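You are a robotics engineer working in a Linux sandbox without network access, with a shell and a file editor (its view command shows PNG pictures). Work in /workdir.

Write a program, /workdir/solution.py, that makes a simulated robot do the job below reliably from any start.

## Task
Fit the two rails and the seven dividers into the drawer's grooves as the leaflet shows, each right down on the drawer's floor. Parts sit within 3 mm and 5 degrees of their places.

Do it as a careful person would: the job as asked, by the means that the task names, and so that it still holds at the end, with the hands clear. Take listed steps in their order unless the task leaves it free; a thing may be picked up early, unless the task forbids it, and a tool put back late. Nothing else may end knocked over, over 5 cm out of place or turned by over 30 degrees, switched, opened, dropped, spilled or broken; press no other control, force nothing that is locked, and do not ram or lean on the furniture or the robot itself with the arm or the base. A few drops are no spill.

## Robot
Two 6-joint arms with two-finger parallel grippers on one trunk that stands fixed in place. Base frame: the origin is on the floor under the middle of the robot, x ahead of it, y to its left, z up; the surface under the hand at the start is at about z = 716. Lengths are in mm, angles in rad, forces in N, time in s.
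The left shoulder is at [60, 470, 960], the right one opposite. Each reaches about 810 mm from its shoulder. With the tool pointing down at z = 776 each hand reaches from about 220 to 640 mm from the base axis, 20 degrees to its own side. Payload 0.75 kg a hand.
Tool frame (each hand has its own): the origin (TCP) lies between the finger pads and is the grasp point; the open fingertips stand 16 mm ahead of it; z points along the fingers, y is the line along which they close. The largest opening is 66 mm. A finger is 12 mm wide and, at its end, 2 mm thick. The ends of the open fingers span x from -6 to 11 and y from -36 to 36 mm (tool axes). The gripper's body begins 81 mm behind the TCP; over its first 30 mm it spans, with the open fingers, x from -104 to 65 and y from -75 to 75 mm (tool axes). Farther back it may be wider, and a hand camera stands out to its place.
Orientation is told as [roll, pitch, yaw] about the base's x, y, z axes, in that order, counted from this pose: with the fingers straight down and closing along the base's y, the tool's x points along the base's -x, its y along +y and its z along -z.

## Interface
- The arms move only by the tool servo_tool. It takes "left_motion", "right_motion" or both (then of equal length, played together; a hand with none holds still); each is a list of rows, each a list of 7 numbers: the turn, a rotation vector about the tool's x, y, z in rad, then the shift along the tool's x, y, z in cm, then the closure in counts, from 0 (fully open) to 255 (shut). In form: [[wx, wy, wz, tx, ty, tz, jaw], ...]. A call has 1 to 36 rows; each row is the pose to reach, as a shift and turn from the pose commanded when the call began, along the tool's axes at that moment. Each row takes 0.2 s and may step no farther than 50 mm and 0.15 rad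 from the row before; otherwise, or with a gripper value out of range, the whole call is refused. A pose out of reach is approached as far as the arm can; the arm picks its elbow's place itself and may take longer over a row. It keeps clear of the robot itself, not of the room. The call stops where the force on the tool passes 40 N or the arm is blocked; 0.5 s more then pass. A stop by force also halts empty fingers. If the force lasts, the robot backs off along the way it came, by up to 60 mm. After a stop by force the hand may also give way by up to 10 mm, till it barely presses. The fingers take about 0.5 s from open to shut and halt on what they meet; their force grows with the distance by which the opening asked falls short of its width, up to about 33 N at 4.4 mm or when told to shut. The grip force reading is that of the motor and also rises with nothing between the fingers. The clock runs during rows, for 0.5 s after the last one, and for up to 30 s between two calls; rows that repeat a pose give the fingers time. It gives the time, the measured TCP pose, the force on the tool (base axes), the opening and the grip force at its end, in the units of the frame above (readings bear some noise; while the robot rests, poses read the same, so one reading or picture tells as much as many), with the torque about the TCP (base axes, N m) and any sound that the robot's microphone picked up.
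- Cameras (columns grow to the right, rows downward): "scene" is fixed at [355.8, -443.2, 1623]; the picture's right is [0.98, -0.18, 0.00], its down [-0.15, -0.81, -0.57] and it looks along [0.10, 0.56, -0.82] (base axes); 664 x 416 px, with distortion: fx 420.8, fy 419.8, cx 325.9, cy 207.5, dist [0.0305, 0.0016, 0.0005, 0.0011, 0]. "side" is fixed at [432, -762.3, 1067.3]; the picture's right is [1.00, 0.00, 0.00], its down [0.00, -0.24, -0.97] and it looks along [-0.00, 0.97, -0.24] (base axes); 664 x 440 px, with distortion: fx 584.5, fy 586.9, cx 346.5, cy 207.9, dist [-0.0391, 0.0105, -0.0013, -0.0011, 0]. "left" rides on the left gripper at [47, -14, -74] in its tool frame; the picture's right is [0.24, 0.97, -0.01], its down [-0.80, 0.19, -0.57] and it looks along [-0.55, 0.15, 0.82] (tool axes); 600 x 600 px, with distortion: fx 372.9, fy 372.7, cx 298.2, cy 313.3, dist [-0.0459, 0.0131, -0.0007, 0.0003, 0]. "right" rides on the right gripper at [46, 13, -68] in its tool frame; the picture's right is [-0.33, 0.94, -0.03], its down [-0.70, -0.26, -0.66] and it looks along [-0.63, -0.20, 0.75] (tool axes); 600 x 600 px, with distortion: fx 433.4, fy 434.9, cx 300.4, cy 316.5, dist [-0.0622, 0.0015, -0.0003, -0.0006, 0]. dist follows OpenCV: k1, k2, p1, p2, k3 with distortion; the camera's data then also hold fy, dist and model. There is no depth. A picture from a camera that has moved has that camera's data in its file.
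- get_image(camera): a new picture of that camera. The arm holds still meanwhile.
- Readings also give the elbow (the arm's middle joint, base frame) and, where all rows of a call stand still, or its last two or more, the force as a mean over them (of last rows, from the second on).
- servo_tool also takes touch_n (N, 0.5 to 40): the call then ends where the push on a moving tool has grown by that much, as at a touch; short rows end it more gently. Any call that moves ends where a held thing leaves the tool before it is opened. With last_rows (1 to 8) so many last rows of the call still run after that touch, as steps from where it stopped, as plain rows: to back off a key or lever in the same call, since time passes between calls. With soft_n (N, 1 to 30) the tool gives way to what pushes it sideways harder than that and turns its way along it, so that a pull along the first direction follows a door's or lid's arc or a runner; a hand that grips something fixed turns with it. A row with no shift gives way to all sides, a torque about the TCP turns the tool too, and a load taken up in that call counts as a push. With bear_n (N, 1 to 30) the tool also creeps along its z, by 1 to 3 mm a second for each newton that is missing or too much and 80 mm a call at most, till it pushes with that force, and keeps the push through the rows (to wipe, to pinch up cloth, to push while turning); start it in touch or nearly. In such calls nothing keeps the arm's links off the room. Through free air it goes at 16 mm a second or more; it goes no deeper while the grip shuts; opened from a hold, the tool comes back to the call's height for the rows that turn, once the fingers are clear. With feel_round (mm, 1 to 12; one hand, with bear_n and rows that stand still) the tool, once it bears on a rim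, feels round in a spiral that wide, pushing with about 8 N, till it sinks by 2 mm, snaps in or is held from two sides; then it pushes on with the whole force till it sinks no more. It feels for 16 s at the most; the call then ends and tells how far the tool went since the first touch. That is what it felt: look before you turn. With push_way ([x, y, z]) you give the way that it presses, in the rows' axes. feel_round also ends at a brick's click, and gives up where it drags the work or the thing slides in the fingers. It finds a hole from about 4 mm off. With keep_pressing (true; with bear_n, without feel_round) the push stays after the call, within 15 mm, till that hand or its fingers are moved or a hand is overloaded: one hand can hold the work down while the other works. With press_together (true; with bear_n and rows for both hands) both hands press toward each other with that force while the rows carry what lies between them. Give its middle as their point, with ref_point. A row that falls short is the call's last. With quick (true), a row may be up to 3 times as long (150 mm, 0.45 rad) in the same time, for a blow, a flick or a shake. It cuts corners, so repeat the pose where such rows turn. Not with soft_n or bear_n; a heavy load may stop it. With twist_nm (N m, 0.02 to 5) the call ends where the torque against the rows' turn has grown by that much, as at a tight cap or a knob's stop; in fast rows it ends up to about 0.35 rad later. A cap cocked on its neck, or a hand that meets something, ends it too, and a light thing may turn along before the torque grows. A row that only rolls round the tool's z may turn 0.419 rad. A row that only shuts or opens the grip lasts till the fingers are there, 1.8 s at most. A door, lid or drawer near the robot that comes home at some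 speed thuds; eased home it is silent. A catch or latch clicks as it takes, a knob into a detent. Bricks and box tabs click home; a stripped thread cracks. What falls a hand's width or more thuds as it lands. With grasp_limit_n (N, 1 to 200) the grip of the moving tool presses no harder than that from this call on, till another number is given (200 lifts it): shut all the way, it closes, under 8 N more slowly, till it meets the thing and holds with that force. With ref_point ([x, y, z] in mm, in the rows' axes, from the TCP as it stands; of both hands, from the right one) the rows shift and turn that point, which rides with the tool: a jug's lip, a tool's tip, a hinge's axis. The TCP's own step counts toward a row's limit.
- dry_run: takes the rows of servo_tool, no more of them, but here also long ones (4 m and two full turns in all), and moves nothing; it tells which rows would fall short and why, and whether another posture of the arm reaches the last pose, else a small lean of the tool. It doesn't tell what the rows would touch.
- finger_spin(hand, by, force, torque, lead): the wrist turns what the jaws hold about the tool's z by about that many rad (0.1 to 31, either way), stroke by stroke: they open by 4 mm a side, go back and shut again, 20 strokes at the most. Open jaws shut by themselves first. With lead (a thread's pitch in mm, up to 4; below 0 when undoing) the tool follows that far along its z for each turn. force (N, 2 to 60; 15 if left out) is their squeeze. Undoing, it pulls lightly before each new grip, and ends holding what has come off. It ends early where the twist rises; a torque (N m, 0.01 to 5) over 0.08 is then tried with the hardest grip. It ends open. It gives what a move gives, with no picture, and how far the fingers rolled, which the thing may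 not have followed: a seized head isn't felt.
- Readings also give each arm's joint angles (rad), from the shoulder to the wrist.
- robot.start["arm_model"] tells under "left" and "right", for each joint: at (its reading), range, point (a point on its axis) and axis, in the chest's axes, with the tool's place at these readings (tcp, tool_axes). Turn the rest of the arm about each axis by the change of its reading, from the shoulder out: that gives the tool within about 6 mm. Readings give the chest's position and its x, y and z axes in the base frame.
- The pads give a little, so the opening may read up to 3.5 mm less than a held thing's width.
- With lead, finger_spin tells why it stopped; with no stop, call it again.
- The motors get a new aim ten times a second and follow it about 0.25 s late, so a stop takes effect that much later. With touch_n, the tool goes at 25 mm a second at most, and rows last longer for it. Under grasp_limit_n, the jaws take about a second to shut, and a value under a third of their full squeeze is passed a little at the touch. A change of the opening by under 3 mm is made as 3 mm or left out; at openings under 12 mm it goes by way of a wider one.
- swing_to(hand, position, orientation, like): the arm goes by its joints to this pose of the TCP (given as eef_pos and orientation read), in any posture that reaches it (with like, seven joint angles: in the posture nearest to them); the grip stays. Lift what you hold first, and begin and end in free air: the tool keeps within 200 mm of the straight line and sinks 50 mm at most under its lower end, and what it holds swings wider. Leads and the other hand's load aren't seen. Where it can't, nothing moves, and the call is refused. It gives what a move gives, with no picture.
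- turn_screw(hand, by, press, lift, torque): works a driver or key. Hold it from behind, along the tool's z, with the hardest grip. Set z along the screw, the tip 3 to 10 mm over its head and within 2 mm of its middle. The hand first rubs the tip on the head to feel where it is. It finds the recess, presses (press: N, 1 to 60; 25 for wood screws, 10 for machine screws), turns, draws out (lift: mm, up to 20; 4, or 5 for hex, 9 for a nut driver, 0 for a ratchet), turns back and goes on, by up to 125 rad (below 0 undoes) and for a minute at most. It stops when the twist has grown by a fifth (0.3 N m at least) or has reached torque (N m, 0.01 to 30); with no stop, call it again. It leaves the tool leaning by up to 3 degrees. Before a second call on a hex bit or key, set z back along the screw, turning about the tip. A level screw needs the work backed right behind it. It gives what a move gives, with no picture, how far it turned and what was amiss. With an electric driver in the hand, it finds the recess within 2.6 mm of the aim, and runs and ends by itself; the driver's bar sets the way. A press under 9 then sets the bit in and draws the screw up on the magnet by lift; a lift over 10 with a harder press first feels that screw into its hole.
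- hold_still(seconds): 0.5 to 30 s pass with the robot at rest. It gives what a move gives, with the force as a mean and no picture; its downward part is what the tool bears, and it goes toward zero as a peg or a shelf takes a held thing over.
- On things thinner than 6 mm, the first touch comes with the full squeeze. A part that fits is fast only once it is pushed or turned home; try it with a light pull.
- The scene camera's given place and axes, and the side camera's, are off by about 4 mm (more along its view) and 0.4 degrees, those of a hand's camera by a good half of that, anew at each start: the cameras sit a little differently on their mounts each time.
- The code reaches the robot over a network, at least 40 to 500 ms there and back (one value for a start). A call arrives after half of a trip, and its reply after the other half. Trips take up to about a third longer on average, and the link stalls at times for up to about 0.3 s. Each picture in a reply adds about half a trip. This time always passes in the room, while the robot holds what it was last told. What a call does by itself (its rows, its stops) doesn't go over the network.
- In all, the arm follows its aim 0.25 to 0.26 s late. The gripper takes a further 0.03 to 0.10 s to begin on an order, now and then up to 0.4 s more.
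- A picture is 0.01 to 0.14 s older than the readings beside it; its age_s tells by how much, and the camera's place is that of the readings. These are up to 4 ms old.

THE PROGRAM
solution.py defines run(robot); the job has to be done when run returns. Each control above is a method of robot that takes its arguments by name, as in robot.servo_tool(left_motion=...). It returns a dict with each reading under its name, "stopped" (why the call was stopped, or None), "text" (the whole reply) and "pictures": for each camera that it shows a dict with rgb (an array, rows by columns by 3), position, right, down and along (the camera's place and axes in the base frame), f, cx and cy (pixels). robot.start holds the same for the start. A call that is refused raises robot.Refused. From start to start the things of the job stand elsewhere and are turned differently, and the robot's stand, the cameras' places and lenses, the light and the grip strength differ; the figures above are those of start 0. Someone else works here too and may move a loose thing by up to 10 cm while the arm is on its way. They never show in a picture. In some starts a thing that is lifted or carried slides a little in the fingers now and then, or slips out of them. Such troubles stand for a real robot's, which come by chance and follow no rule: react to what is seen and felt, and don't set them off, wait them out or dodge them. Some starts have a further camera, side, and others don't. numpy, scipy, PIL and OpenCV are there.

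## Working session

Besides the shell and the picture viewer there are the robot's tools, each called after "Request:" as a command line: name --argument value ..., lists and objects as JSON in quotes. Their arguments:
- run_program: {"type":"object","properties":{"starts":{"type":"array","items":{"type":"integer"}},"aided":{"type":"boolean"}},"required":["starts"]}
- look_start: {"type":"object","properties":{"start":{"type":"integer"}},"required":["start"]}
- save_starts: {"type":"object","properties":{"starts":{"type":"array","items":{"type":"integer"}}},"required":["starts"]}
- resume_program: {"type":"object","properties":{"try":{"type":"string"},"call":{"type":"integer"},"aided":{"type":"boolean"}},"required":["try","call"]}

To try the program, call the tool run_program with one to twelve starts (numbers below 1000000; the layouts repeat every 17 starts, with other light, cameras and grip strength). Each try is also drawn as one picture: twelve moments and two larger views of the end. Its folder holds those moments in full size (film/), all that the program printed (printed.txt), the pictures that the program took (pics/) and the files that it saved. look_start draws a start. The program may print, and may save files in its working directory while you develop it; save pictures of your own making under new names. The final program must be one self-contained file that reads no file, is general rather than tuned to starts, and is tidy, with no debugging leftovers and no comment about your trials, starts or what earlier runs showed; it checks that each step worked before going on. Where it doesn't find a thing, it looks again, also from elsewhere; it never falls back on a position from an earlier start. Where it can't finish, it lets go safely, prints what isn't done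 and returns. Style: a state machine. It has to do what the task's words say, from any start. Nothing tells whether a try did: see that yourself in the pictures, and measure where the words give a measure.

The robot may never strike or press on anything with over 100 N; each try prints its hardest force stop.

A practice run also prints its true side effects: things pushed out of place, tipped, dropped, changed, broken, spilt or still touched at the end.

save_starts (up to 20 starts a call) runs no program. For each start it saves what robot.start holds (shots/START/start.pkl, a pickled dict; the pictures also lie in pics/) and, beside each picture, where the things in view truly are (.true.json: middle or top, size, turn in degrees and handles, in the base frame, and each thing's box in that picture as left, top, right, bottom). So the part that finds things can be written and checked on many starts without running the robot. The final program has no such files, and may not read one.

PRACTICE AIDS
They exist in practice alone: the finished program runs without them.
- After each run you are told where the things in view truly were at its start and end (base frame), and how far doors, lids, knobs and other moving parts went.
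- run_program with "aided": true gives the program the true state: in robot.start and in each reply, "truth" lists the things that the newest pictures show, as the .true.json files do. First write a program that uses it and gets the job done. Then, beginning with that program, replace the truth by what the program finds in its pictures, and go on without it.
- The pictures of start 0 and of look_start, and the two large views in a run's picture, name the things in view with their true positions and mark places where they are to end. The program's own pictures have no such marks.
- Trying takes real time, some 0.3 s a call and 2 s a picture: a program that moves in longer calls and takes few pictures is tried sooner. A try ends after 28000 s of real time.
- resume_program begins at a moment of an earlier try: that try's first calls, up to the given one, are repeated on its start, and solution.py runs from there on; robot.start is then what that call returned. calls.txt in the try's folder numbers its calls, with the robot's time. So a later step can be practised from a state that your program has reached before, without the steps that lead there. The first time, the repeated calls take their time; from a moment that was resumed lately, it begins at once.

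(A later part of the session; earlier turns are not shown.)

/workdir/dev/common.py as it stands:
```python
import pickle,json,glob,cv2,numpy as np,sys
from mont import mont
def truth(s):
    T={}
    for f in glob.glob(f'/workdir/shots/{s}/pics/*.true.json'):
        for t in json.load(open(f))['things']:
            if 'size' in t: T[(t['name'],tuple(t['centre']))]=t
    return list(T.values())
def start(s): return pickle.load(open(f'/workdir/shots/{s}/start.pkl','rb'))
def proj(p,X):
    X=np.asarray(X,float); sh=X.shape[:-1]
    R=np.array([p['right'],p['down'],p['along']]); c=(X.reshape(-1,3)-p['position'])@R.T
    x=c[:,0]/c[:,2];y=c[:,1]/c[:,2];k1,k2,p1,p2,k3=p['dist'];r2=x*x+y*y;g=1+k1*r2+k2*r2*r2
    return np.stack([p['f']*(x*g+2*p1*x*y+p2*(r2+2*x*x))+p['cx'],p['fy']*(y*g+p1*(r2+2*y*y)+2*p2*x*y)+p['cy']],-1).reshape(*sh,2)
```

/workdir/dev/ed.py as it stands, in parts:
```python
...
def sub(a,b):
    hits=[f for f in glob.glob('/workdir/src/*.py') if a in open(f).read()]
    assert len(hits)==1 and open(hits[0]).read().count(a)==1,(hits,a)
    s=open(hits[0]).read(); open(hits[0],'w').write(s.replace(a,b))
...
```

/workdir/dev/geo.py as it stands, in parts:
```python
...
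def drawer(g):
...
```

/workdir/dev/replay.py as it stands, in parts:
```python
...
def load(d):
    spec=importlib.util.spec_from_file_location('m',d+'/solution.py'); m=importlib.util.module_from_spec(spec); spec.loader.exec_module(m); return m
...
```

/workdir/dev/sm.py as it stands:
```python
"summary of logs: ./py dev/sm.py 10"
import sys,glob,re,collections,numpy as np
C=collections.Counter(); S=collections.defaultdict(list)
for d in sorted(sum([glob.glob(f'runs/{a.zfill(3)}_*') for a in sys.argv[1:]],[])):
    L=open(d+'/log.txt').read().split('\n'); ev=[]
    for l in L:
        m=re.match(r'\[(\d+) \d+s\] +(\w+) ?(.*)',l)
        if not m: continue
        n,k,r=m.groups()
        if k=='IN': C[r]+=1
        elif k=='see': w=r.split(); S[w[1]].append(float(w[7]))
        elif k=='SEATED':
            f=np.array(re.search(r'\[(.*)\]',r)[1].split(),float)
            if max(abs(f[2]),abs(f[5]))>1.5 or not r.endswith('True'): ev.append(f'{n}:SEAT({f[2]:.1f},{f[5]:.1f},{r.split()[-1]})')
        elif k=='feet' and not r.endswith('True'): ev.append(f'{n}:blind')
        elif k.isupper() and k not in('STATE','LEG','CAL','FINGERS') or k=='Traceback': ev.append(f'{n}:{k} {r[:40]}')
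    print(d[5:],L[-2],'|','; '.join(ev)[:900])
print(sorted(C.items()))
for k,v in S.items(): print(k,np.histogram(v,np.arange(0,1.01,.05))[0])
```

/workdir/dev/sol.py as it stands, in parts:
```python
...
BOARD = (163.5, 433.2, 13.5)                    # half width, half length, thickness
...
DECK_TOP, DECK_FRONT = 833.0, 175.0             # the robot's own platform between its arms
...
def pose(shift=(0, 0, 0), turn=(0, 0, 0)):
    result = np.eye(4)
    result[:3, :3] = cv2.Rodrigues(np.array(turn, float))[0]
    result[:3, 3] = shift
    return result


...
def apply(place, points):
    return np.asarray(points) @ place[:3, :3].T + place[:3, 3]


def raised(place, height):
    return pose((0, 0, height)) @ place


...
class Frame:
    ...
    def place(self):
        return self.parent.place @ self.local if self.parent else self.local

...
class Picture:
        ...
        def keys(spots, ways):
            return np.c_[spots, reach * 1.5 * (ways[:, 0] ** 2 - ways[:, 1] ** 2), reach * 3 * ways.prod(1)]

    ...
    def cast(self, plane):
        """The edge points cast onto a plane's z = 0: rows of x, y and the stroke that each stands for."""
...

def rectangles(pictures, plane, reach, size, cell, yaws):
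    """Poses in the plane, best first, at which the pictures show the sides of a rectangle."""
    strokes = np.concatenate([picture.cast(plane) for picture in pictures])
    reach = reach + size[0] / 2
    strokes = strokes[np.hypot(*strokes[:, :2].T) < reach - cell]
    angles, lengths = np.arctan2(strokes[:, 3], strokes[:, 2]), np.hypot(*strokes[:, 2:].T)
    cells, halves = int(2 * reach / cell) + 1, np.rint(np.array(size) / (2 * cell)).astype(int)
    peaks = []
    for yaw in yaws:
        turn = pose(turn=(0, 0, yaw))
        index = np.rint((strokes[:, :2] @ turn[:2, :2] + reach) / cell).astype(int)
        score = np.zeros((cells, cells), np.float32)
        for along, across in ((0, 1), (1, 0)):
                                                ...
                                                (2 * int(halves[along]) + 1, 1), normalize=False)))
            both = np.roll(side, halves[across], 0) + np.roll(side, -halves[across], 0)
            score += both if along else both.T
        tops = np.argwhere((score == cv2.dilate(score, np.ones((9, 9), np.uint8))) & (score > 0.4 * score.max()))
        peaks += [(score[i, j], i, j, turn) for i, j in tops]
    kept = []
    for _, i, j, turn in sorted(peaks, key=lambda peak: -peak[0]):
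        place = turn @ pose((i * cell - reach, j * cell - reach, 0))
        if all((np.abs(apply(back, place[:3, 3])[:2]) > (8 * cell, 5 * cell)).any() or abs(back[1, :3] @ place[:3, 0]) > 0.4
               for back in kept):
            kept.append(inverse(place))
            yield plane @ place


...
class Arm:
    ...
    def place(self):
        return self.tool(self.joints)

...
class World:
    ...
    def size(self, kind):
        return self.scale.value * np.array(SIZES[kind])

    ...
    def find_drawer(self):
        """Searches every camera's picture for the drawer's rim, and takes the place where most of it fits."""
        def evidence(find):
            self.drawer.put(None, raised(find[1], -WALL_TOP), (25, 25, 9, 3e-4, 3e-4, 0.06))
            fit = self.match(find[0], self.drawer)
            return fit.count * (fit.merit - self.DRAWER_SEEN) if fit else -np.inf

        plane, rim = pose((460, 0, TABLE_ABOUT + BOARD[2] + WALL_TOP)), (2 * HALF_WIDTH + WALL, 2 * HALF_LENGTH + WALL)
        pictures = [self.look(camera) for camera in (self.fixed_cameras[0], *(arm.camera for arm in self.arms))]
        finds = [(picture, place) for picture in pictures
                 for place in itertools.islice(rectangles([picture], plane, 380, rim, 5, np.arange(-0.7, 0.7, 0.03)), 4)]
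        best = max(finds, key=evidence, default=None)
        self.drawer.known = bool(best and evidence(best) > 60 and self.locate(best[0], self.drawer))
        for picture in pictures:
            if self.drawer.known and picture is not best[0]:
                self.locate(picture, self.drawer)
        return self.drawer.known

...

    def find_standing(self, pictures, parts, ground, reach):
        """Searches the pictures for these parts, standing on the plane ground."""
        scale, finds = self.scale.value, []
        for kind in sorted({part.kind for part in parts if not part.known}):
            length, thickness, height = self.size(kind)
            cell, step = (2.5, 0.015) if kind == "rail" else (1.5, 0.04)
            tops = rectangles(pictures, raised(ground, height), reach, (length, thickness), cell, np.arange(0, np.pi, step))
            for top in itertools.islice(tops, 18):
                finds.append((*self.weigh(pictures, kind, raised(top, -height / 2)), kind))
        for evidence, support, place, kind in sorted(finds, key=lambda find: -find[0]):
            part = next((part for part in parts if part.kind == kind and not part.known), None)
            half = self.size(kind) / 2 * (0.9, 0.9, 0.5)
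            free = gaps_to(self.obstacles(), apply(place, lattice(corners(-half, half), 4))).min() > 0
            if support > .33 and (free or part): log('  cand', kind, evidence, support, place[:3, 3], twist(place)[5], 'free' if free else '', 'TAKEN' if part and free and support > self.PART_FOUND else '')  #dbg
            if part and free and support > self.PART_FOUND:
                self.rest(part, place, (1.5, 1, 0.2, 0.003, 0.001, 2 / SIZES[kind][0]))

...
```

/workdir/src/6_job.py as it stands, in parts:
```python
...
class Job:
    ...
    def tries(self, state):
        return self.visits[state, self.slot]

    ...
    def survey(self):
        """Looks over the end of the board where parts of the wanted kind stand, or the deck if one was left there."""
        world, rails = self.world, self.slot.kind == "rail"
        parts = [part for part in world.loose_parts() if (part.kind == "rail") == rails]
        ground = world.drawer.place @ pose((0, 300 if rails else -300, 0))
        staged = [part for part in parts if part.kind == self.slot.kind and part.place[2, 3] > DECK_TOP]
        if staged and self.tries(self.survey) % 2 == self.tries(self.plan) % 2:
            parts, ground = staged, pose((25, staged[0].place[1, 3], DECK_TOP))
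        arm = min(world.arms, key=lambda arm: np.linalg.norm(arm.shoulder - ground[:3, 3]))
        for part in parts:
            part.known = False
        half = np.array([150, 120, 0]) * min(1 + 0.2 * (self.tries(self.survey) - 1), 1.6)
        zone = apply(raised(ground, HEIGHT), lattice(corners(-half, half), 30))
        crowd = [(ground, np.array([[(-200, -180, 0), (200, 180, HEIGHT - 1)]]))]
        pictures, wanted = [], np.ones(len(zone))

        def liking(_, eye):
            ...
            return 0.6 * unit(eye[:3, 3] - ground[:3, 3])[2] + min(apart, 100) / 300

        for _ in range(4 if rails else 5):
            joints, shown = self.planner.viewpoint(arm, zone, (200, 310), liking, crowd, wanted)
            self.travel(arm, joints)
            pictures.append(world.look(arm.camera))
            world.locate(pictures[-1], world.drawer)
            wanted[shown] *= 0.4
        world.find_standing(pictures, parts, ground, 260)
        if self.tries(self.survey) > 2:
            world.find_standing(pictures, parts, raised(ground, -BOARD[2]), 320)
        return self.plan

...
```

```bash
cd /workdir && cat dev/ed.py && ./py - <<'E'
from ed import *
sub('''        ground = world.drawer.place @ pose((0, 300 if rails else -300, 0))
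        staged = [part for part in parts if part.kind == self.slot.kind and part.place[2, 3] > DECK_TOP]
        if staged and self.tries(self.survey) % 2 == self.tries(self.plan) % 2:
            parts, ground = staged, pose((25, staged[0].place[1, 3], DECK_TOP))
''','''        ground = world.drawer.place @ pose((0, 300 if rails else -300, 0))
        staged = [part for part in parts if part.place[2, 3] > DECK_TOP]
        if staged and (staged[0].known or self.tries(self.survey) % 2 == 0):
            parts, ground = staged, pose((DECK_FRONT - BOARD[0], staged[0].place[1, 3], DECK_TOP))
''')
sub('''        world.find_standing(pictures, parts, ground, 260)
        if self.tries(self.survey) > 2:
            world.find_standing(pictures, parts, raised(ground, -BOARD[2]), 320)
''','''        world.find_standing(pictures, parts, ground, (BOARD[0], 150))
        if self.tries(self.survey) > 2 and parts is not staged:
            world.find_standing(pictures, parts, raised(ground, -BOARD[2]), (270, 240))
''')
sub('''    def find_standing(self, pictures, parts, ground, reach):
        """Searches the pictures for these parts, standing on the plane ground."""
''','''    def find_standing(self, pictures, parts, ground, extent):
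        """Searches the pictures for these parts, standing on the plane ground within that extent of its origin."""
''')
sub('''            tops = rectangles(pictures, raised(ground, height), reach, (length, thickness), cell, np.arange(0, np.pi, step))
''','''            tops = rectangles(pictures, raised(ground, height), extent, (length, thickness), cell, np.arange(0, np.pi, step))
''')
sub('''rectangles([picture], plane, 380, rim, 5,''','''rectangles([picture], plane, (240, 330), rim, 5,''')
sub('''def rectangles(pictures, plane, reach, size, cell, yaws):
    """Poses in the plane, best first, at which the pictures show the sides of a rectangle."""
    strokes = np.concatenate([picture.cast(plane) for picture in pictures])
    reach = reach + size[0] / 2
''','''def rectangles(pictures, plane, extent, size, cell, yaws):
    """Poses within that extent of the plane's origin, best first, at which the pictures show a rectangle."""
    strokes = np.concatenate([picture.cast(plane) for picture in pictures])
    reach = np.hypot(*extent) + size[0] / 2
''')
sub('''        if all((np.abs(apply(back, place[:3, 3])[:2]) > (8 * cell, 5 * cell)).any() or abs(back[1, :3] @ place[:3, 0]) > 0.4
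               for back in kept):
''','''        if (np.abs(place[:2, 3]) < extent).all() and all(
                (np.abs(back @ place)[(0, 1, 1), (3, 3, 0)] > (8 * cell, 5 * cell, 0.4)).any() for back in kept):
''')
E
./build; cat mockall; ls shots | head -30; ./py - <<'E'
import json,glob,numpy as np
for s in range(17):
    f=sorted(glob.glob(f'shots/{s}/**/*scene*.true.json',recursive=True))
    t=json.load(open(f[0]))
    if s==0: print(t if isinstance(t,list) else t.keys())
    break
E
```

```text
import glob
def sub(a,b):
    hits=[f for f in glob.glob('/workdir/src/*.py') if a in open(f).read()]
    assert len(hits)==1 and open(hits[0]).read().count(a)==1,(hits,a)
    s=open(hits[0]).read(); open(hits[0],'w').write(s.replace(a,b))
def between(a,z,b):
    "replace from a up to (not including) z"
    hits=[f for f in glob.glob('/workdir/src/*.py') if a in open(f).read()]
    assert len(hits)==1 and open(hits[0]).read().count(a)==1,(hits,a)
    s=open(hits[0]).read(); i=s.index(a); j=s.index(z,i+len(a)); open(hits[0],'w').write(s[:i]+b+s[j:])
1790 solution.py
#!/bin/bash
cd /workdir; (./py dev/mock.py 0 1 2 3 4 5 6 7 8 > /tmp/m0.txt 2>&1 &  ./py dev/mock.py 9 10 11 12 13 14 15 16 > /tmp/m1.txt 2>&1; wait); cat /tmp/m0.txt /tmp/m1.txt | cut -c1-220
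0
1
10
11
12
13
14
15
16
17
18
19
2
3
4
5
6
7
8
9
dict_keys(['time_s', 'things'])
```

```bash
cd /workdir && ./py - <<'E'
import json,glob,numpy as np
for s in range(17):
    f=sorted(glob.glob(f'shots/{s}/**/*scene*.true.json',recursive=True))
    t=json.load(open(f[0]))['things']
    if s==0:
        for x in t: print(str(x)[:220])
    d=[x for x in t if 'drawer' in x['name']]
    print(s,[(x['name'],x.get('middle') or x.get('top'),x.get('turn_deg',x.get('turn'))) for x in d][:1])
E
(./py dev/mock.py 14 > /tmp/m0.txt 2>&1 & ./py dev/mock.py 3 > /tmp/m1.txt 2>&1; wait); cat /tmp/m0.txt /tmp/m1.txt | cut -c1-250
```

```text
{'name': 'grooved rail', 'centre': [419.0, 415.0, 754.0], 'size': [295.0, 12.0, 48.0], 'yaw': -167.0, 'tilt': 0, 'foot_top_z': [730.0, 778.0], 'box': [245, 112, 344, 156]}
{'name': 'grooved rail', 'centre': [403.0, 485.0, 754.0], 'size': [295.0, 12.0, 48.0], 'yaw': -167.0, 'tilt': 0, 'foot_top_z': [730.0, 778.0], 'box': [239, 96, 335, 137]}
{'name': 'long divider', 'centre': [452.0, -91.0, 754.0], 'size': [6.0, 95.0, 48.0], 'yaw': 103.0, 'tilt': 0, 'foot_top_z': [730.0, 778.0], 'box': [322, 282, 364, 308]}
{'name': 'long divider', 'centre': [453.0, -127.0, 754.0], 'size': [6.0, 95.0, 48.0], 'yaw': 113.0, 'tilt': 0, 'foot_top_z': [730.0, 778.0], 'box': [327, 294, 366, 327]}
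{'name': 'short divider', 'centre': [598.0, -57.0, 754.0], 'size': [6.0, 59.0, 48.0], 'yaw': 103.0, 'tilt': 0, 'foot_top_z': [730.0, 778.0], 'box': [389, 260, 416, 281]}
{'name': 'short divider', 'centre': [610.0, -109.0, 754.0], 'size': [6.0, 59.0, 48.0], 'yaw': 103.0, 'tilt': 0, 'foot_top_z': [730.0, 778.0], 'box': [400, 280, 429, 301]}
{'name': 'short divider', 'centre': [627.0, -183.0, 754.0], 'size': [6.0, 59.0, 48.0], 'yaw': 110.0, 'tilt': 0, 'foot_top_z': [730.0, 778.0], 'box': [418, 310, 447, 333]}
{'name': 'medium divider', 'centre': [476.0, -194.0, 754.0], 'size': [6.0, 78.0, 48.0], 'yaw': 103.0, 'tilt': 0, 'foot_top_z': [730.0, 778.0], 'box': [345, 327, 382, 352]}
{'name': 'medium divider', 'centre': [479.0, -224.0, 754.0], 'size': [6.0, 78.0, 48.0], 'yaw': 112.0, 'tilt': 0, 'foot_top_z': [730.0, 778.0], 'box': [351, 339, 386, 369]}
{'name': 'cutlery drawer', 'centre': [474.0, 179.0, 778.0], 'size': [357.0, 289.0, 96.0], 'yaw': -77.0, 'tilt': 0, 'foot_top_z': [730.0, 826.0], 'box': [255, 122, 412, 277]}
{'name': 'drawer job board', 'centre': [479.0, 157.0, 729.0], 'size': [866.0, 327.0, 27.0], 'yaw': -77.0, 'tilt': 0, 'foot_top_z': [716.0, 743.0], 'box': [237, 89, 487, 405]}
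0 [('cutlery drawer', None, None)]
1 [('cutlery drawer', None, None)]
2 [('cutlery drawer', None, None)]
3 [('cutlery drawer', None, None)]
4 [('cutlery drawer', None, None)]
5 [('cutlery drawer', None, None)]
6 [('cutlery drawer', None, None)]
7 [('cutlery drawer', None, None)]
8 [('cutlery drawer', None, None)]
9 [('cutlery drawer', None, None)]
10 [('cutlery drawer', None, None)]
11 [('cutlery drawer', None, None)]
12 [('cutlery drawer', None, None)]
13 [('cutlery drawer', None, None)]
14 [('cutlery drawer', None, None)]
15 [('cutlery drawer', None, None)]
16 [('cutlery drawer', None, None)]
14: All parts are fitted.
   792 s cpu 36 r2l2.46D r2r0.89 r1l1.84D r1r0.26 l2r1.72D l2l0.19 l5r0.02 s1r2.39D s1l0.88 s3r2.78s24 s5r0.10 m2r6.26D m2l4.73s36 m4r3.39s28
3: All parts are fitted.
   725 s cpu 28 r2l1.70D r2r0.18 r1l0.47 l2r1.29 l5r0.05 s1r1.70D s1l0.19 s3r0.53 s5r0.02 m2r3.29D m2l1.74s12 m4r0.28
```

```bash
cd /workdir && ./py - <<'E'
import json,glob,numpy as np
for s in range(17):
    f=sorted(glob.glob(f'shots/{s}/**/*scene*.true.json',recursive=True))
    t=json.load(open(f[0]))['things']
    d=[x for x in t if 'cutlery' in x['name']]
    print(s,[(x['centre'],x['yaw']) for x in d][:1])
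E
cat dev/leaf.py | head -40; ls dev
```

```text
0 [([474.0, 179.0, 778.0], -77.0)]
1 [([420.0, 135.0, 776.0], -82.0)]
2 [([416.0, 75.0, 788.0], -92.0)]
3 [([499.0, -7.0, 783.0], -104.0)]
4 [([449.0, -3.0, 790.0], -98.0)]
5 [([494.0, 37.0, 784.0], -94.0)]
6 [([462.0, 90.0, 781.0], -84.0)]
7 [([461.0, -27.0, 792.0], -104.0)]
8 [([394.0, 68.0, 783.0], -79.0)]
9 [([367.0, 59.0, 777.0], -86.0)]
10 [([543.0, -14.0, 788.0], -104.0)]
11 [([442.0, 194.0, 787.0], -78.0)]
12 [([426.0, 168.0, 787.0], -79.0)]
13 [([347.0, 87.0, 788.0], -92.0)]
14 [([575.0, -15.0, 780.0], -103.0)]
15 [([375.0, 31.0, 791.0], -97.0)]
16 [([470.0, -56.0, 792.0], -98.0)]
from common import *
ims=[]
for s in range(20):
    d=start(s); b=[t for t in truth(s) if 'board' in t['name']][0]
    a=np.radians(b['yaw']+90); n=np.array([np.cos(a),np.sin(a),0]); r=np.array([np.sin(a),-np.cos(a),0])
    c=np.array(b['centre'])+272*n; c[2]=b['foot_top_z'][0]+203
    up=(190*n+[0,0,262]); up/=np.linalg.norm(up)
    U,V=np.meshgrid(np.arange(-230,230,1.),np.arange(180,-180,-1.))
    X=c+U[...,None]*r+V[...,None]*up
    best=None
    for k,p in d['pictures'].items():
        uv=proj(p,X).astype(np.float32)
        im=cv2.remap(p['rgb'][:,:,::-1].copy(),uv[...,0],uv[...,1],cv2.INTER_CUBIC)
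        q=np.array([uv[200,300],uv[200,440],uv[340,440],uv[340,300]])
        sc=cv2.contourArea(q)*(im[200:340,300:440].max(2)>80).mean()**4
        if best is None or sc>best[0]: best=(sc,im,k)
    im=best[1]; cv2.putText(im,f'{s} {best[2]}',(300,25),0,.7,(255,0,0),2); ims.append(im)
mont(ims,4,'/workdir/view/a.png')
D.pkl
D2.pkl
D3.pkl
S3.pkl
ba.py
cal.pkl
cal1.py
cal2.py
cal3.py
cal4.py
closeup.py
common.py
cu.py
dr.py
ed.py
ed1.py
en.py
faults.py
fing.py
fit1.py
fit2.py
fit3.py
geo.py
hook.py
kin0.py
kit0.py
leaf.py
lo.py
mock.py
mont.py
mv.py
ov.py
pk.py
pv.py
reach.py
replay.py
sm.py
sol.py
src_011
src_012
t1.py
t2.py
t3.py
t4.py
vb.py
vb2.py
vis0.py
```

```bash
cd /workdir && ./build && tail -5 solution.py | cut -c1-150 && grep -c INJECT solution.py; cp -r src dev/src_014
```

```text
1790 solution.py
    open('log.txt', 'w').write('\n'.join(_LOG) + '\n'); _pk.dump(_REC, open('rec.pkl', 'wb'))
    for c in _CALLS:
        if isinstance(c[2], dict):
            for p in c[2]['pictures'].values(): p['rgb'] = None
    _pk.dump((robot.start, _CALLS), open('calls.pkl', 'wb'))
0
```

Request:
run_program --starts '[150,151,152,153,154,155,156,157,158,159,160,163]'

```text
start 150: the program ran to its end; ended at 1300 s after 593 calls; force stops 0; side effects: none; picture: runs/014_start150/film.png
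truly, at the start (base frame, mm): grooved rail middle [633.0, 227.0, 756.0], turned 167.0 degrees; grooved rail middle [650.0, 299.0, 756.0], turned 167.0 degrees; long divider middle [413.0, -268.0, 756.0], turned 82.0 degrees; long divider middle [419.0, -306.0, 756.0], turned 77.0 degrees; short divider middle [581.0, -289.0, 756.0], turned 77.0 degrees; short divider middle [567.0, -319.0, 756.0], turned 77.0 degrees; short divider middle [577.0, -375.0, 756.0], turned 87.0 degrees; medium divider middle [412.0, -342.0, 756.0], turned 71.0 degrees; medium divider middle [379.0, -390.0, 756.0], turned 81.0 degrees; cutlery drawer middle [575.0, -15.0, 780.0], turned -103.0 degrees; drawer job board middle [570.0, -37.0, 730.0], turned -103.0 degrees; work light switch middle [121.0, -636.0, 1063.0], turned to 25.0 degrees (shut -25.0, open 25.0)
truly, at the end (base frame, mm): grooved rail middle [548.0, -32.0, 765.0], turned 77.0 degrees; grooved rail middle [613.0, -48.0, 765.0], turned 77.0 degrees; long divider middle [474.0, -116.0, 765.0], turned 77.0 degrees; long divider middle [509.0, 28.0, 765.0], turned -103.0 degrees; short divider middle [557.0, -135.0, 765.0], turned 76.0 degrees; short divider middle [581.0, -40.0, 765.0], turned 76.0 degrees; short divider middle [603.0, 57.0, 765.0], turned -104.0 degrees; medium divider middle [667.0, -10.0, 765.0], turned -104.0 degrees; medium divider middle [645.0, -106.0, 765.0], turned 77.0 degrees; work light switch middle [121.0, -636.0, 1063.0], turned to 25.0 degrees (shut -25.0, open 25.0); work light middle [139.0, -625.0, 885.0], turned -57.0 degrees
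truly, parts that move: work light switch turns from -25 (shut) to 25 (open) degrees: 25 at the start, 25 to 25 on the way, 25 at the end; work light battery release button slides from 0 (shut) to 3 (open) mm: -0 at the start, -0 to -0 on the way, -0 at the end
All parts are fitted.

start 151: the program ran to its end; ended at 1000 s after 476 calls; force stops 0; side effects: none; picture: runs/014_start151/film.png
truly, at the start (base frame, mm): grooved rail middle [405.0, 279.0, 766.0], turned 173.0 degrees; grooved rail middle [415.0, 353.0, 766.0], turned 173.0 degrees; long divider middle [259.0, -223.0, 766.0], turned 83.0 degrees; long divider middle [239.0, -305.0, 766.0], turned 80.0 degrees; short divider middle [412.0, -242.0, 766.0], turned 83.0 degrees; short divider middle [405.0, -297.0, 766.0], turned 83.0 degrees; short divider middle [389.0, -373.0, 766.0], turned 77.0 degrees; medium divider middle [245.0, -332.0, 766.0], turned 83.0 degrees; medium divider middle [239.0, -386.0, 766.0], turned 83.0 degrees; cutlery drawer middle [375.0, 31.0, 791.0], turned -97.0 degrees; drawer job board middle [372.0, 8.0, 740.0], turned -97.0 degrees; drawer leaflet middle [642.0, -25.0, 929.0], turned -97.0 degrees; drawer leaflet riser middle [643.0, -25.0, 761.0], turned -97.0 degrees
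truly, at the end (base frame, mm): grooved rail middle [415.0, 3.0, 776.0], turned -97.0 degrees; grooved rail middle [348.0, 12.0, 776.0], turned 83.0 degrees; long divider middle [302.0, 67.0, 776.0], turned -97.0 degrees; long divider middle [284.0, -81.0, 776.0], turned 83.0 degrees; short divider middle [393.0, 106.0, 776.0], turned -98.0 degrees; short divider middle [381.0, 7.0, 776.0], turned -98.0 degrees; short divider middle [369.0, -91.0, 776.0], turned 82.0 degrees; medium divider middle [465.0, 46.0, 776.0], turned -97.0 degrees; medium divider middle [453.0, -52.0, 776.0], turned -97.0 degrees; cutlery drawer middle [375.0, 31.0, 791.0], turned -97.0 degrees; work light switch middle [-7.0, -637.0, 1073.0], turned to 25.0 degrees (shut -25.0, open 25.0); drawer job board middle [372.0, 8.0, 740.0], turned -97.0 degrees
truly, parts that move: work light switch turns from -25 (shut) to 25 (open) degrees: 25 at the start, 25 to 25 on the way, 25 at the end
All parts are fitted.

start 152: the program ran to its end; ended at 999 s after 444 calls; force stops 0; side effects: none; picture: runs/014_start152/film.png
truly, at the start (base frame, mm): grooved rail middle [519.0, 179.0, 768.0], turned 159.0 degrees; grooved rail middle [516.0, 261.0, 768.0], turned 172.0 degrees; long divider middle [337.0, -287.0, 768.0], turned 83.0 degrees; long divider middle [339.0, -337.0, 768.0], turned 85.0 degrees; short divider middle [484.0, -307.0, 768.0], turned 80.0 degrees; short divider middle [493.0, -380.0, 768.0], turned 82.0 degrees; short divider middle [494.0, -418.0, 768.0], turned 78.0 degrees; medium divider middle [335.0, -411.0, 768.0], turned 82.0 degrees; medium divider middle [312.0, -484.0, 768.0], turned 91.0 degrees; cutlery drawer middle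 [470.0, -56.0, 792.0], turned -98.0 degrees; drawer job board middle [467.0, -79.0, 742.0], turned -98.0 degrees; work light switch middle [75.0, -716.0, 1075.0], turned to 25.0 degrees (shut -25.0, open 25.0)
truly, at the end (base frame, mm): grooved rail middle [443.0, -75.0, 778.0], turned 82.0 degrees; grooved rail middle [509.0, -84.0, 778.0], turned 82.0 degrees; long divider middle [398.0, -19.0, 778.0], turned -98.0 degrees; long divider middle [378.0, -165.0, 778.0], turned 82.0 degrees; short divider middle [490.0, 17.0, 778.0], turned 82.0 degrees; short divider middle [462.0, -177.0, 778.0], turned 82.0 degrees; short divider middle [476.0, -80.0, 778.0], turned 82.0 degrees; medium divider middle [545.0, -139.0, 778.0], turned -99.0 degrees; medium divider middle [558.0, -42.0, 778.0], turned -99.0 degrees; drawer job board middle [467.0, -79.0, 742.0], turned -98.0 degrees; cutlery drawer middle [471.0, -56.0, 792.0], turned -98.0 degrees; work light switch middle [75.0, -716.0, 1075.0], turned to 25.0 degrees (shut -25.0, open 25.0)
truly, parts that move: work light switch turns from -25 (shut) to 25 (open) degrees: 25 at the start, 25 to 25 on the way, 25 at the end
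All parts are fitted.

start 153: the program ran to its end; ended at 1089 s after 518 calls; force stops 0; side effects: none; picture: runs/014_start153/film.png
truly, at the start (base frame, mm): grooved rail middle [419.0, 415.0, 754.0], turned -167.0 degrees; grooved rail middle [403.0, 485.0, 754.0], turned -167.0 degrees; long divider middle [452.0, -91.0, 754.0], turned 103.0 degrees; long divider middle [453.0, -127.0, 754.0], turned 113.0 degrees; short divider middle [598.0, -57.0, 754.0], turned 103.0 degrees; short divider middle [610.0, -109.0, 754.0], turned 103.0 degrees; short divider middle [627.0, -182.0, 754.0], turned 111.0 degrees; medium divider middle [476.0, -194.0, 754.0], turned 103.0 degrees; medium divider middle [479.0, -224.0, 754.0], turned 112.0 degrees; cutlery drawer middle [474.0, 179.0, 778.0], turned -77.0 degrees; drawer job board middle [479.0, 157.0, 729.0], turned -77.0 degrees; drawer leaflet middle [743.0, 219.0, 918.0], turned -77.0 degrees; drawer leaflet riser middle [745.0, 219.0, 751.0], turned -77.0 degrees
truly, at the end (base frame, mm): grooved rail middle [519.0, 167.0, 764.0], turned -77.0 degrees; grooved rail middle [455.0, 152.0, 764.0], turned 103.0 degrees; long divider middle [428.0, 47.0, 764.0], turned 103.0 degrees; long divider middle [395.0, 187.0, 764.0], turned -77.0 degrees; short divider middle [509.0, 66.0, 764.0], turned 103.0 degrees; short divider middle [487.0, 160.0, 764.0], turned -77.0 degrees; short divider middle [466.0, 253.0, 764.0], turned -77.0 degrees; medium divider middle [571.0, 130.0, 764.0], turned -77.0 degrees; medium divider middle [549.0, 223.0, 764.0], turned -77.0 degrees; work light battery release button middle [229.0, -659.0, 1031.0], slid to -0.0 (shut 0.0, open 3.0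); cutlery drawer middle [474.0, 179.0, 778.0], turned -77.0 degrees; work light battery middle [286.0, -681.0, 1031.0], turned -31.0 degrees; work light middle [355.0, -561.0, 884.0], turned -31.0 degrees; drawer job board middle [479.0, 157.0, 729.0], turned -77.0 degrees
truly, parts that move: work light battery release button slides from 0 (shut) to 3 (open) mm: -0 at the start, -0 to -0 on the way, -0 at the end; work light switch turns from -25 (shut) to 25 (open) degrees: 25 at the start, 25 to 25 on the way, 25 at the end
All parts are fitted.

start 154: the program ran to its end; ended at 1213 s after 491 calls; force stops 0; side effects: none; picture: runs/014_start154/film.png
truly, at the start (base frame, mm): grooved rail middle [396.0, 365.0, 752.0], turned 27.0 degrees; grooved rail middle [376.0, 443.0, 752.0], turned -172.0 degrees; long divider middle [376.0, -129.0, 752.0], turned 98.0 degrees; long divider middle [383.0, -180.0, 752.0], turned 98.0 degrees; short divider middle [521.0, -108.0, 752.0], turned 98.0 degrees; short divider middle [513.0, -146.0, 752.0], turned 97.0 degrees; short divider middle [533.0, -193.0, 752.0], turned 90.0 degrees; medium divider middle [387.0, -208.0, 752.0], turned 88.0 degrees; medium divider middle [398.0, -284.0, 752.0], turned 98.0 degrees; cutlery drawer middle [420.0, 135.0, 776.0], turned -82.0 degrees; drawer job board middle [423.0, 113.0, 727.0], turned -82.0 degrees; drawer leaflet middle [692.0, 152.0, 917.0], turned -82.0 degrees
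truly, at the end (base frame, mm): grooved rail middle [463.0, 119.0, 762.0], turned -82.0 degrees; grooved rail middle [399.0, 109.0, 762.0], turned 98.0 degrees; long divider middle [343.0, 150.0, 762.0], turned -82.0 degrees; long divider middle [363.0, 9.0, 762.0], turned -82.0 degrees; short divider middle [445.0, 20.0, 762.0], turned 98.0 degrees; short divider middle [432.0, 114.0, 762.0], turned -82.0 degrees; short divider middle [418.0, 208.0, 762.0], turned -81.0 degrees; medium divider middle [498.0, 172.0, 762.0], turned -82.0 degrees; medium divider middle [512.0, 78.0, 762.0], turned -82.0 degrees; work light switch middle [225.0, -608.0, 1061.0], turned to 25.0 degrees (shut -25.0, open 25.0); cutlery drawer middle [420.0, 135.0, 776.0], turned -82.0 degrees; drawer job board middle [423.0, 113.0, 727.0], turned -82.0 degrees; work light middle [237.0, -591.0, 883.0], turned -36.0 degrees; work light battery release button middle [103.0, -678.0, 1029.0], slid to -0.0 (shut 0.0, open 3.0); work light battery middle [158.0, -705.0, 1029.0], turned -36.0 degrees
truly, parts that move: work light switch turns from -25 (shut) to 25 (open) degrees: 25 at the start, 25 to 25 on the way, 25 at the end; work light battery release button slides from 0 (shut) to 3 (open) mm: -0 at the start, -0 to -0 on the way, -0 at the end
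All parts are fitted.

start 155: the program ran to its end; ended at 1121 s after 540 calls; force stops 0; side effects: none; picture: runs/014_start155/film.png
truly, at the start (base frame, mm): grooved rail middle [425.0, 308.0, 764.0], turned 178.0 degrees; grooved rail middle [411.0, 388.0, 764.0], turned 158.0 degrees; long divider middle [328.0, -171.0, 764.0], turned 88.0 degrees; long divider middle [326.0, -222.0, 764.0], turned 88.0 degrees; short divider middle [472.0, -176.0, 764.0], turned -92.0 degrees; short divider middle [470.0, -227.0, 764.0], turned 88.0 degrees; short divider middle [477.0, -293.0, 764.0], turned 88.0 degrees; medium divider middle [324.0, -273.0, 764.0], turned 88.0 degrees; medium divider middle [307.0, -307.0, 764.0], turned 99.0 degrees; cutlery drawer middle [416.0, 75.0, 788.0], turned -92.0 degrees; drawer job board middle [415.0, 53.0, 740.0], turned -92.0 degrees; drawer leaflet middle [687.0, 43.0, 930.0], turned -92.0 degrees; work light switch middle [92.0, -621.0, 1074.0], turned to 25.0 degrees (shut -25.0, open 25.0)
truly, at the end (base frame, mm): grooved rail middle [455.0, 52.0, 774.0], turned -92.0 degrees; grooved rail middle [393.0, 54.0, 774.0], turned 88.0 degrees; long divider middle [345.0, 102.0, 774.0], turned -92.0 degrees; long divider middle [340.0, -37.0, 774.0], turned 88.0 degrees; short divider middle [427.0, 146.0, 774.0], turned 88.0 degrees; short divider middle [424.0, 53.0, 774.0], turned 88.0 degrees; short divider middle [421.0, -40.0, 774.0], turned 88.0 degrees; medium divider middle [495.0, 4.0, 774.0], turned -92.0 degrees; medium divider middle [498.0, 96.0, 774.0], turned 88.0 degrees; work light switch middle [92.0, -621.0, 1074.0], turned to 25.0 degrees (shut -25.0, open 25.0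); cutlery drawer middle [417.0, 75.0, 788.0], turned -92.0 degrees; drawer job board middle [416.0, 53.0, 740.0], turned -92.0 degrees; work light middle [107.0, -607.0, 896.0], turned -46.0 degrees
truly, parts that move: work light switch turns from -25 (shut) to 25 (open) degrees: 25 at the start, 25 to 25 on the way, 25 at the end
All parts are fitted.

start 156: the program ran to its end; ended at 982 s after 478 calls; force stops 0; side effects: none; picture: runs/014_start156/film.png
truly, at the start (base frame, mm): grooved rail middle [539.0, 223.0, 759.0], turned -180.0 degrees; grooved rail middle [591.0, 294.0, 759.0], turned -1.0 degrees; long divider middle [359.0, -238.0, 759.0], turned 76.0 degrees; long divider middle [346.0, -306.0, 759.0], turned 75.0 degrees; short divider middle [503.0, -273.0, 759.0], turned 76.0 degrees; short divider middle [491.0, -325.0, 759.0], turned 76.0 degrees; short divider middle [478.0, -376.0, 759.0], turned 76.0 degrees; medium divider middle [334.0, -341.0, 759.0], turned 76.0 degrees; medium divider middle [321.0, -392.0, 759.0], turned 76.0 degrees; cutlery drawer middle [499.0, -7.0, 783.0], turned -104.0 degrees; drawer job board middle [493.0, -29.0, 734.0], turned -104.0 degrees; drawer leaflet middle [757.0, -93.0, 924.0], turned -104.0 degrees
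truly, at the end (base frame, mm): grooved rail middle [534.0, -39.0, 769.0], turned 76.0 degrees; grooved rail middle [470.0, -24.0, 769.0], turned -104.0 degrees; long divider middle [432.0, 35.0, 769.0], turned 76.0 degrees; long divider middle [398.0, -105.0, 769.0], turned 76.0 degrees; short divider middle [525.0, 62.0, 769.0], turned -103.0 degrees; short divider middle [479.0, -125.0, 769.0], turned 77.0 degrees; short divider middle [502.0, -32.0, 769.0], turned -103.0 degrees; medium divider middle [586.0, -2.0, 769.0], turned -104.0 degrees; medium divider middle [564.0, -96.0, 769.0], turned -104.0 degrees
truly, parts that move: work light switch turns from -25 (shut) to 25 (open) degrees: 25 at the start, 25 to 25 on the way, 25 at the end
All parts are fitted.

start 157: the program ran to its end; ended at 1052 s after 528 calls; force stops 0; side effects: none; picture: runs/014_start157/film.png
truly, at the start (base frame, mm): grooved rail middle [472.0, 245.0, 766.0], turned 158.0 degrees; grooved rail middle [495.0, 306.0, 766.0], turned 172.0 degrees; long divider middle [325.0, -265.0, 766.0], turned 82.0 degrees; long divider middle [323.0, -297.0, 766.0], turned 82.0 degrees; short divider middle [477.0, -266.0, 766.0], turned 82.0 degrees; short divider middle [470.0, -318.0, 766.0], turned 82.0 degrees; short divider middle [462.0, -370.0, 766.0], turned 82.0 degrees; medium divider middle [316.0, -349.0, 766.0], turned 82.0 degrees; medium divider middle [315.0, -384.0, 766.0], turned 86.0 degrees; cutlery drawer middle [449.0, -3.0, 790.0], turned -98.0 degrees; drawer job board middle [446.0, -25.0, 741.0], turned -98.0 degrees; drawer leaflet middle [714.0, -65.0, 931.0], turned -98.0 degrees; drawer leaflet riser middle [716.0, -65.0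, 763.0], turned -98.0 degrees
truly, at the end (base frame, mm): grooved rail middle [488.0, -32.0, 776.0], turned 81.0 degrees; grooved rail middle [424.0, -22.0, 776.0], turned -99.0 degrees; long divider middle [381.0, 33.0, 776.0], turned -98.0 degrees; long divider middle [360.0, -109.0, 776.0], turned 82.0 degrees; short divider middle [470.0, 68.0, 776.0], turned -99.0 degrees; short divider middle [442.0, -121.0, 776.0], turned 81.0 degrees; short divider middle [456.0, -27.0, 776.0], turned -99.0 degrees; medium divider middle [537.0, 9.0, 776.0], turned -99.0 degrees; medium divider middle [523.0, -85.0, 776.0], turned -99.0 degrees; drawer job board middle [447.0, -26.0, 741.0], turned -99.0 degrees; cutlery drawer middle [451.0, -3.0, 790.0], turned -99.0 degrees
truly, parts that move: work light switch turns from -25 (shut) to 25 (open) degrees: 25 at the start, 25 to 25 on the way, 25 at the end
All parts are fitted.

start 158: the program ran to its end; ended at 1147 s after 517 calls; force stops 0; side effects: none; picture: runs/014_start158/film.png
truly, at the start (base frame, mm): grooved rail middle [499.0, 299.0, 759.0], turned -19.0 degrees; grooved rail middle [517.0, 362.0, 759.0], turned 176.0 degrees; long divider middle [398.0, -246.0, 759.0], turned 76.0 degrees; long divider middle [388.0, -278.0, 759.0], turned 86.0 degrees; short divider middle [545.0, -234.0, 759.0], turned 86.0 degrees; short divider middle [542.0, -289.0, 759.0], turned 86.0 degrees; short divider middle [534.0, -364.0, 759.0], turned 74.0 degrees; medium divider middle [384.0, -333.0, 759.0], turned 86.0 degrees; medium divider middle [366.0, -405.0, 759.0], turned 85.0 degrees; cutlery drawer middle [494.0, 37.0, 784.0], turned -94.0 degrees; drawer job board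 middle [493.0, 14.0, 733.0], turned -94.0 degrees; drawer leaflet middle [764.0, -5.0, 922.0], turned -94.0 degrees
truly, at the end (base frame, mm): grooved rail middle [468.0, 15.0, 769.0], turned 86.0 degrees; grooved rail middle [535.0, 11.0, 769.0], turned -94.0 degrees; long divider middle [418.0, 69.0, 769.0], turned 86.0 degrees; long divider middle [408.0, -80.0, 769.0], turned 86.0 degrees; short divider middle [502.0, 13.0, 769.0], turned 86.0 degrees; short divider middle [509.0, 112.0, 769.0], turned -94.0 degrees; short divider middle [495.0, -87.0, 769.0], turned 87.0 degrees; medium divider middle [583.0, 57.0, 769.0], turned -94.0 degrees; medium divider middle [576.0, -42.0, 769.0], turned 86.0 degrees; cutlery drawer middle [495.0, 37.0, 784.0], turned -94.0 degrees; work light middle [164.0, -636.0, 888.0], turned -48.0 degrees
truly, parts that move: work light switch turns from -25 (shut) to 25 (open) degrees: 25 at the start, 25 to 25 on the way, 25 at the end
All parts are fitted.

start 159: the program ran to its end; ended at 1055 s after 523 calls; force stops 0; side effects: none; picture: runs/014_start159/film.png
truly, at the start (base frame, mm): grooved rail middle [437.0, 321.0, 758.0], turned -174.0 degrees; grooved rail middle [436.0, 400.0, 758.0], turned 169.0 degrees; long divider middle [410.0, -165.0, 758.0], turned 96.0 degrees; long divider middle [409.0, -191.0, 758.0], turned 90.0 degrees; short divider middle [566.0, -148.0, 758.0], turned 97.0 degrees; short divider middle [547.0, -182.0, 758.0], turned 89.0 degrees; short divider middle [553.0, -232.0, 758.0], turned 91.0 degrees; medium divider middle [421.0, -266.0, 758.0], turned 96.0 degrees; medium divider middle [431.0, -331.0, 758.0], turned 96.0 degrees; cutlery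 drawer middle [462.0, 90.0, 781.0], turned -84.0 degrees; drawer job board middle [464.0, 69.0, 734.0], turned -84.0 degrees; work light switch middle [241.0, -646.0, 1068.0], turned to 25.0 degrees (shut -25.0, open 25.0); drawer leaflet middle [736.0, 101.0, 924.0], turned -85.0 degrees
truly, at the end (base frame, mm): grooved rail middle [504.0, 72.0, 767.0], turned -84.0 degrees; grooved rail middle [441.0, 66.0, 767.0], turned 96.0 degrees; long divider middle [388.0, 107.0, 767.0], turned -84.0 degrees; long divider middle [402.0, -31.0, 767.0], turned 96.0 degrees; short divider middle [482.0, -23.0, 767.0], turned 96.0 degrees; short divider middle [473.0, 69.0, 767.0], turned -84.0 degrees; short divider middle [463.0, 161.0, 767.0], turned -84.0 degrees; medium divider middle [540.0, 122.0, 767.0], turned -84.0 degrees; medium divider middle [549.0, 31.0, 767.0], turned -83.0 degrees; work light switch middle [241.0, -646.0, 1068.0], turned to 25.0 degrees (shut -25.0, open 25.0); cutlery drawer middle [462.0, 90.0, 781.0], turned -84.0 degrees; work light middle [254.0, -629.0, 890.0], turned -38.0 degrees; work light battery release button middle [117.0, -711.0, 1036.0], slid to -0.0 (shut 0.0, open 3.0); drawer job board middle [464.0, 69.0, 734.0], turned -84.0 degrees; work light battery middle [170.0, -740.0, 1036.0], turned -38.0 degrees
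truly, parts that move: work light switch turns from -25 (shut) to 25 (open) degrees: 25 at the start, 25 to 25 on the way, 25 at the end; work light battery release button slides from 0 (shut) to 3 (open) mm: -0 at the start, -0 to -0 on the way, -0 at the end
All parts are fitted.

start 160: the program ran to its end; ended at 1058 s after 474 calls; force stops 0; side effects: none; picture: runs/014_start160/film.png
truly, at the start (base frame, mm): grooved rail middle [518.0, 206.0, 768.0], turned 166.0 degrees; grooved rail middle [526.0, 278.0, 768.0], turned 155.0 degrees; long divider middle [299.0, -273.0, 768.0], turned 62.0 degrees; long divider middle [308.0, -308.0, 768.0], turned 76.0 degrees; short divider middle [462.0, -313.0, 768.0], turned 79.0 degrees; short divider middle [452.0, -343.0, 768.0], turned 76.0 degrees; short divider middle [445.0, -380.0, 768.0], turned 75.0 degrees; medium divider middle [306.0, -340.0, 768.0], turned 69.0 degrees; medium divider middle [279.0, -382.0, 768.0], turned 88.0 degrees; cutlery drawer middle [461.0, -27.0, 792.0], turned -104.0 degrees; drawer job board middle [455.0, -49.0, 743.0], turned -104.0 degrees; drawer leaflet middle [719.0, -114.0, 932.0], turned -104.0 degrees; drawer leaflet riser middle [720.0, -114.0, 765.0], turned -104.0 degrees
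truly, at the end (base frame, mm): grooved rail middle [432.0, -43.0, 778.0], turned 76.0 degrees; grooved rail middle [495.0, -59.0, 778.0], turned 76.0 degrees; long divider middle [395.0, 15.0, 778.0], turned 76.0 degrees; long divider middle [361.0, -124.0, 778.0], turned 76.0 degrees; short divider middle [441.0, -144.0, 778.0], turned 75.0 degrees; short divider middle [464.0, -51.0, 778.0], turned -104.0 degrees; short divider middle [486.0, 42.0, 778.0], turned -104.0 degrees; medium divider middle [548.0, -23.0, 778.0], turned -104.0 degrees; medium divider middle [524.0, -115.0, 778.0], turned -104.0 degrees; drawer job board middle [455.0, -49.0, 743.0], turned -104.0 degrees; cutlery drawer middle [461.0, -27.0, 792.0], turned -104.0 degrees
All parts are fitted.

start 163: the program ran to its end; ended at 1197 s after 557 calls; force stops 0; side effects: none; picture: runs/014_start163/film.png
truly, at the start (base frame, mm): grooved rail middle [611.0, 228.0, 763.0], turned -1.0 degrees; grooved rail middle [620.0, 303.0, 763.0], turned 166.0 degrees; long divider middle [398.0, -254.0, 763.0], turned 76.0 degrees; long divider middle [386.0, -307.0, 763.0], turned 76.0 degrees; short divider middle [549.0, -290.0, 763.0], turned 76.0 degrees; short divider middle [546.0, -322.0, 763.0], turned 76.0 degrees; short divider middle [539.0, -376.0, 763.0], turned 62.0 degrees; medium divider middle [373.0, -361.0, 763.0], turned 76.0 degrees; medium divider middle [360.0, -414.0, 763.0], turned 76.0 degrees; cutlery drawer middle [543.0, -14.0, 788.0], turned -104.0 degrees; drawer job board middle [538.0, -36.0, 737.0], turned -104.0 degrees
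truly, at the end (base frame, mm): grooved rail middle [515.0, -30.0, 773.0], turned -104.0 degrees; grooved rail middle [581.0, -45.0, 773.0], turned 76.0 degrees; long divider middle [475.0, 31.0, 773.0], turned -103.0 degrees; long divider middle [440.0, -114.0, 773.0], turned 76.0 degrees; short divider middle [548.0, -38.0, 773.0], turned 77.0 degrees; short divider middle [525.0, -134.0, 773.0], turned 76.0 degrees; short divider middle [571.0, 59.0, 773.0], turned -103.0 degrees; medium divider middle [635.0, -8.0, 773.0], turned -104.0 degrees; medium divider middle [611.0, -104.0, 773.0], turned 76.0 degrees; work light middle [105.0, -623.0, 892.0], turned -58.0 degrees
truly, parts that move: work light switch turns from -25 (shut) to 25 (open) degrees: 25 at the start, 25 to 25 on the way, 25 at the end
All parts are fitted.
```

```bash
cd /workdir && ./py dev/sm.py 14 | cut -c1-260
```

```text
014_start150 [593 1300s] real 2642.09 cpu 202.89 | 102:ROCK rail 1; 105:ROCK rail 1; 471:MISSED medium 1; 472:LEADOUT medium; 490:MISSED medium 0; 502:MISSED medium 0; 528:ROCK medium 1; 575:ROCK medium 1
014_start151 [476 1000s] real 2207.66 cpu 188.71 | 69:MISSED rail 1; 73:MISSED rail 1; 313:MISSED short 1
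014_start152 [444 999s] real 2144.52 cpu 164.70 | 126:LEADOUT rail
014_start153 [518 1089s] real 2237.78 cpu 190.90 | 
014_start154 [491 1213s] real 2324.36 cpu 170.11 | 
014_start155 [540 1121s] real 2324.22 cpu 183.70 | 266:LEADOUT short; 313:LEADOUT short; 341:blind; 428:LEADOUT medium; 443:MISSED medium 0; 444:REGRASP True True; 531:SEAT(-1.6,-1.2,True)
014_start156 [478 982s] real 2150.23 cpu 167.24 | 
014_start157 [528 1052s] real 2279.30 cpu 178.30 | 405:MISSED medium 0; 421:MISSED medium 1; 428:MISSED medium 1; 429:LEADOUT medium; 430:REGRASP True True
014_start158 [517 1147s] real 2347.77 cpu 179.74 | 71:LEADOUT rail; 86:LEADOUT rail; 87:REGRASP False True; 364:blind
014_start159 [523 1054s] real 2200.77 cpu 179.31 | 
014_start160 [474 1058s] real 2276.95 cpu 170.11 | 
014_start163 [557 1197s] real 2534.34 cpu 202.99 | 169:ROCK rail 1; 172:ROCK rail 2; 175:ROCK rail 2; 179:ROCK rail 3; 183:ROCK rail 3; 485:MISSED medium 1
[('long 0 0', 20), ('long 0 1.50', 4), ('long 1 0', 23), ('long 1 1.50', 1), ('medium 0 0', 23), ('medium 0 1.50', 3), ('medium 0 2.50', 1), ('medium 1 0', 14), ('medium 1 1.50', 9), ('medium 1 2.50', 1), ('rail 0 0', 23), ('rail 0 1.50', 3), ('rail 0 2.50', 1
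drawer [  0   0   0   0   0   0   2   5  14  30 108 472 515 499 163 136  37   3
   0   0]
rail [ 10  20  21  15  32  99 120 125 233 348 430 526 315 408 161  84  35   7
   4   3]
long [ 1  0  0  1  1  5  5  8 20 39 48 70 54 88 56 43 18  1  3  0]
short [  0   1   3   2   4   8  22  17  39  75  81 161 119 129  58  42  18   0
   0   0]
medium [  2   0   0   3   2   4   3   7  25  26  50 100  67 120  58  64  27  10
   1   0]
```

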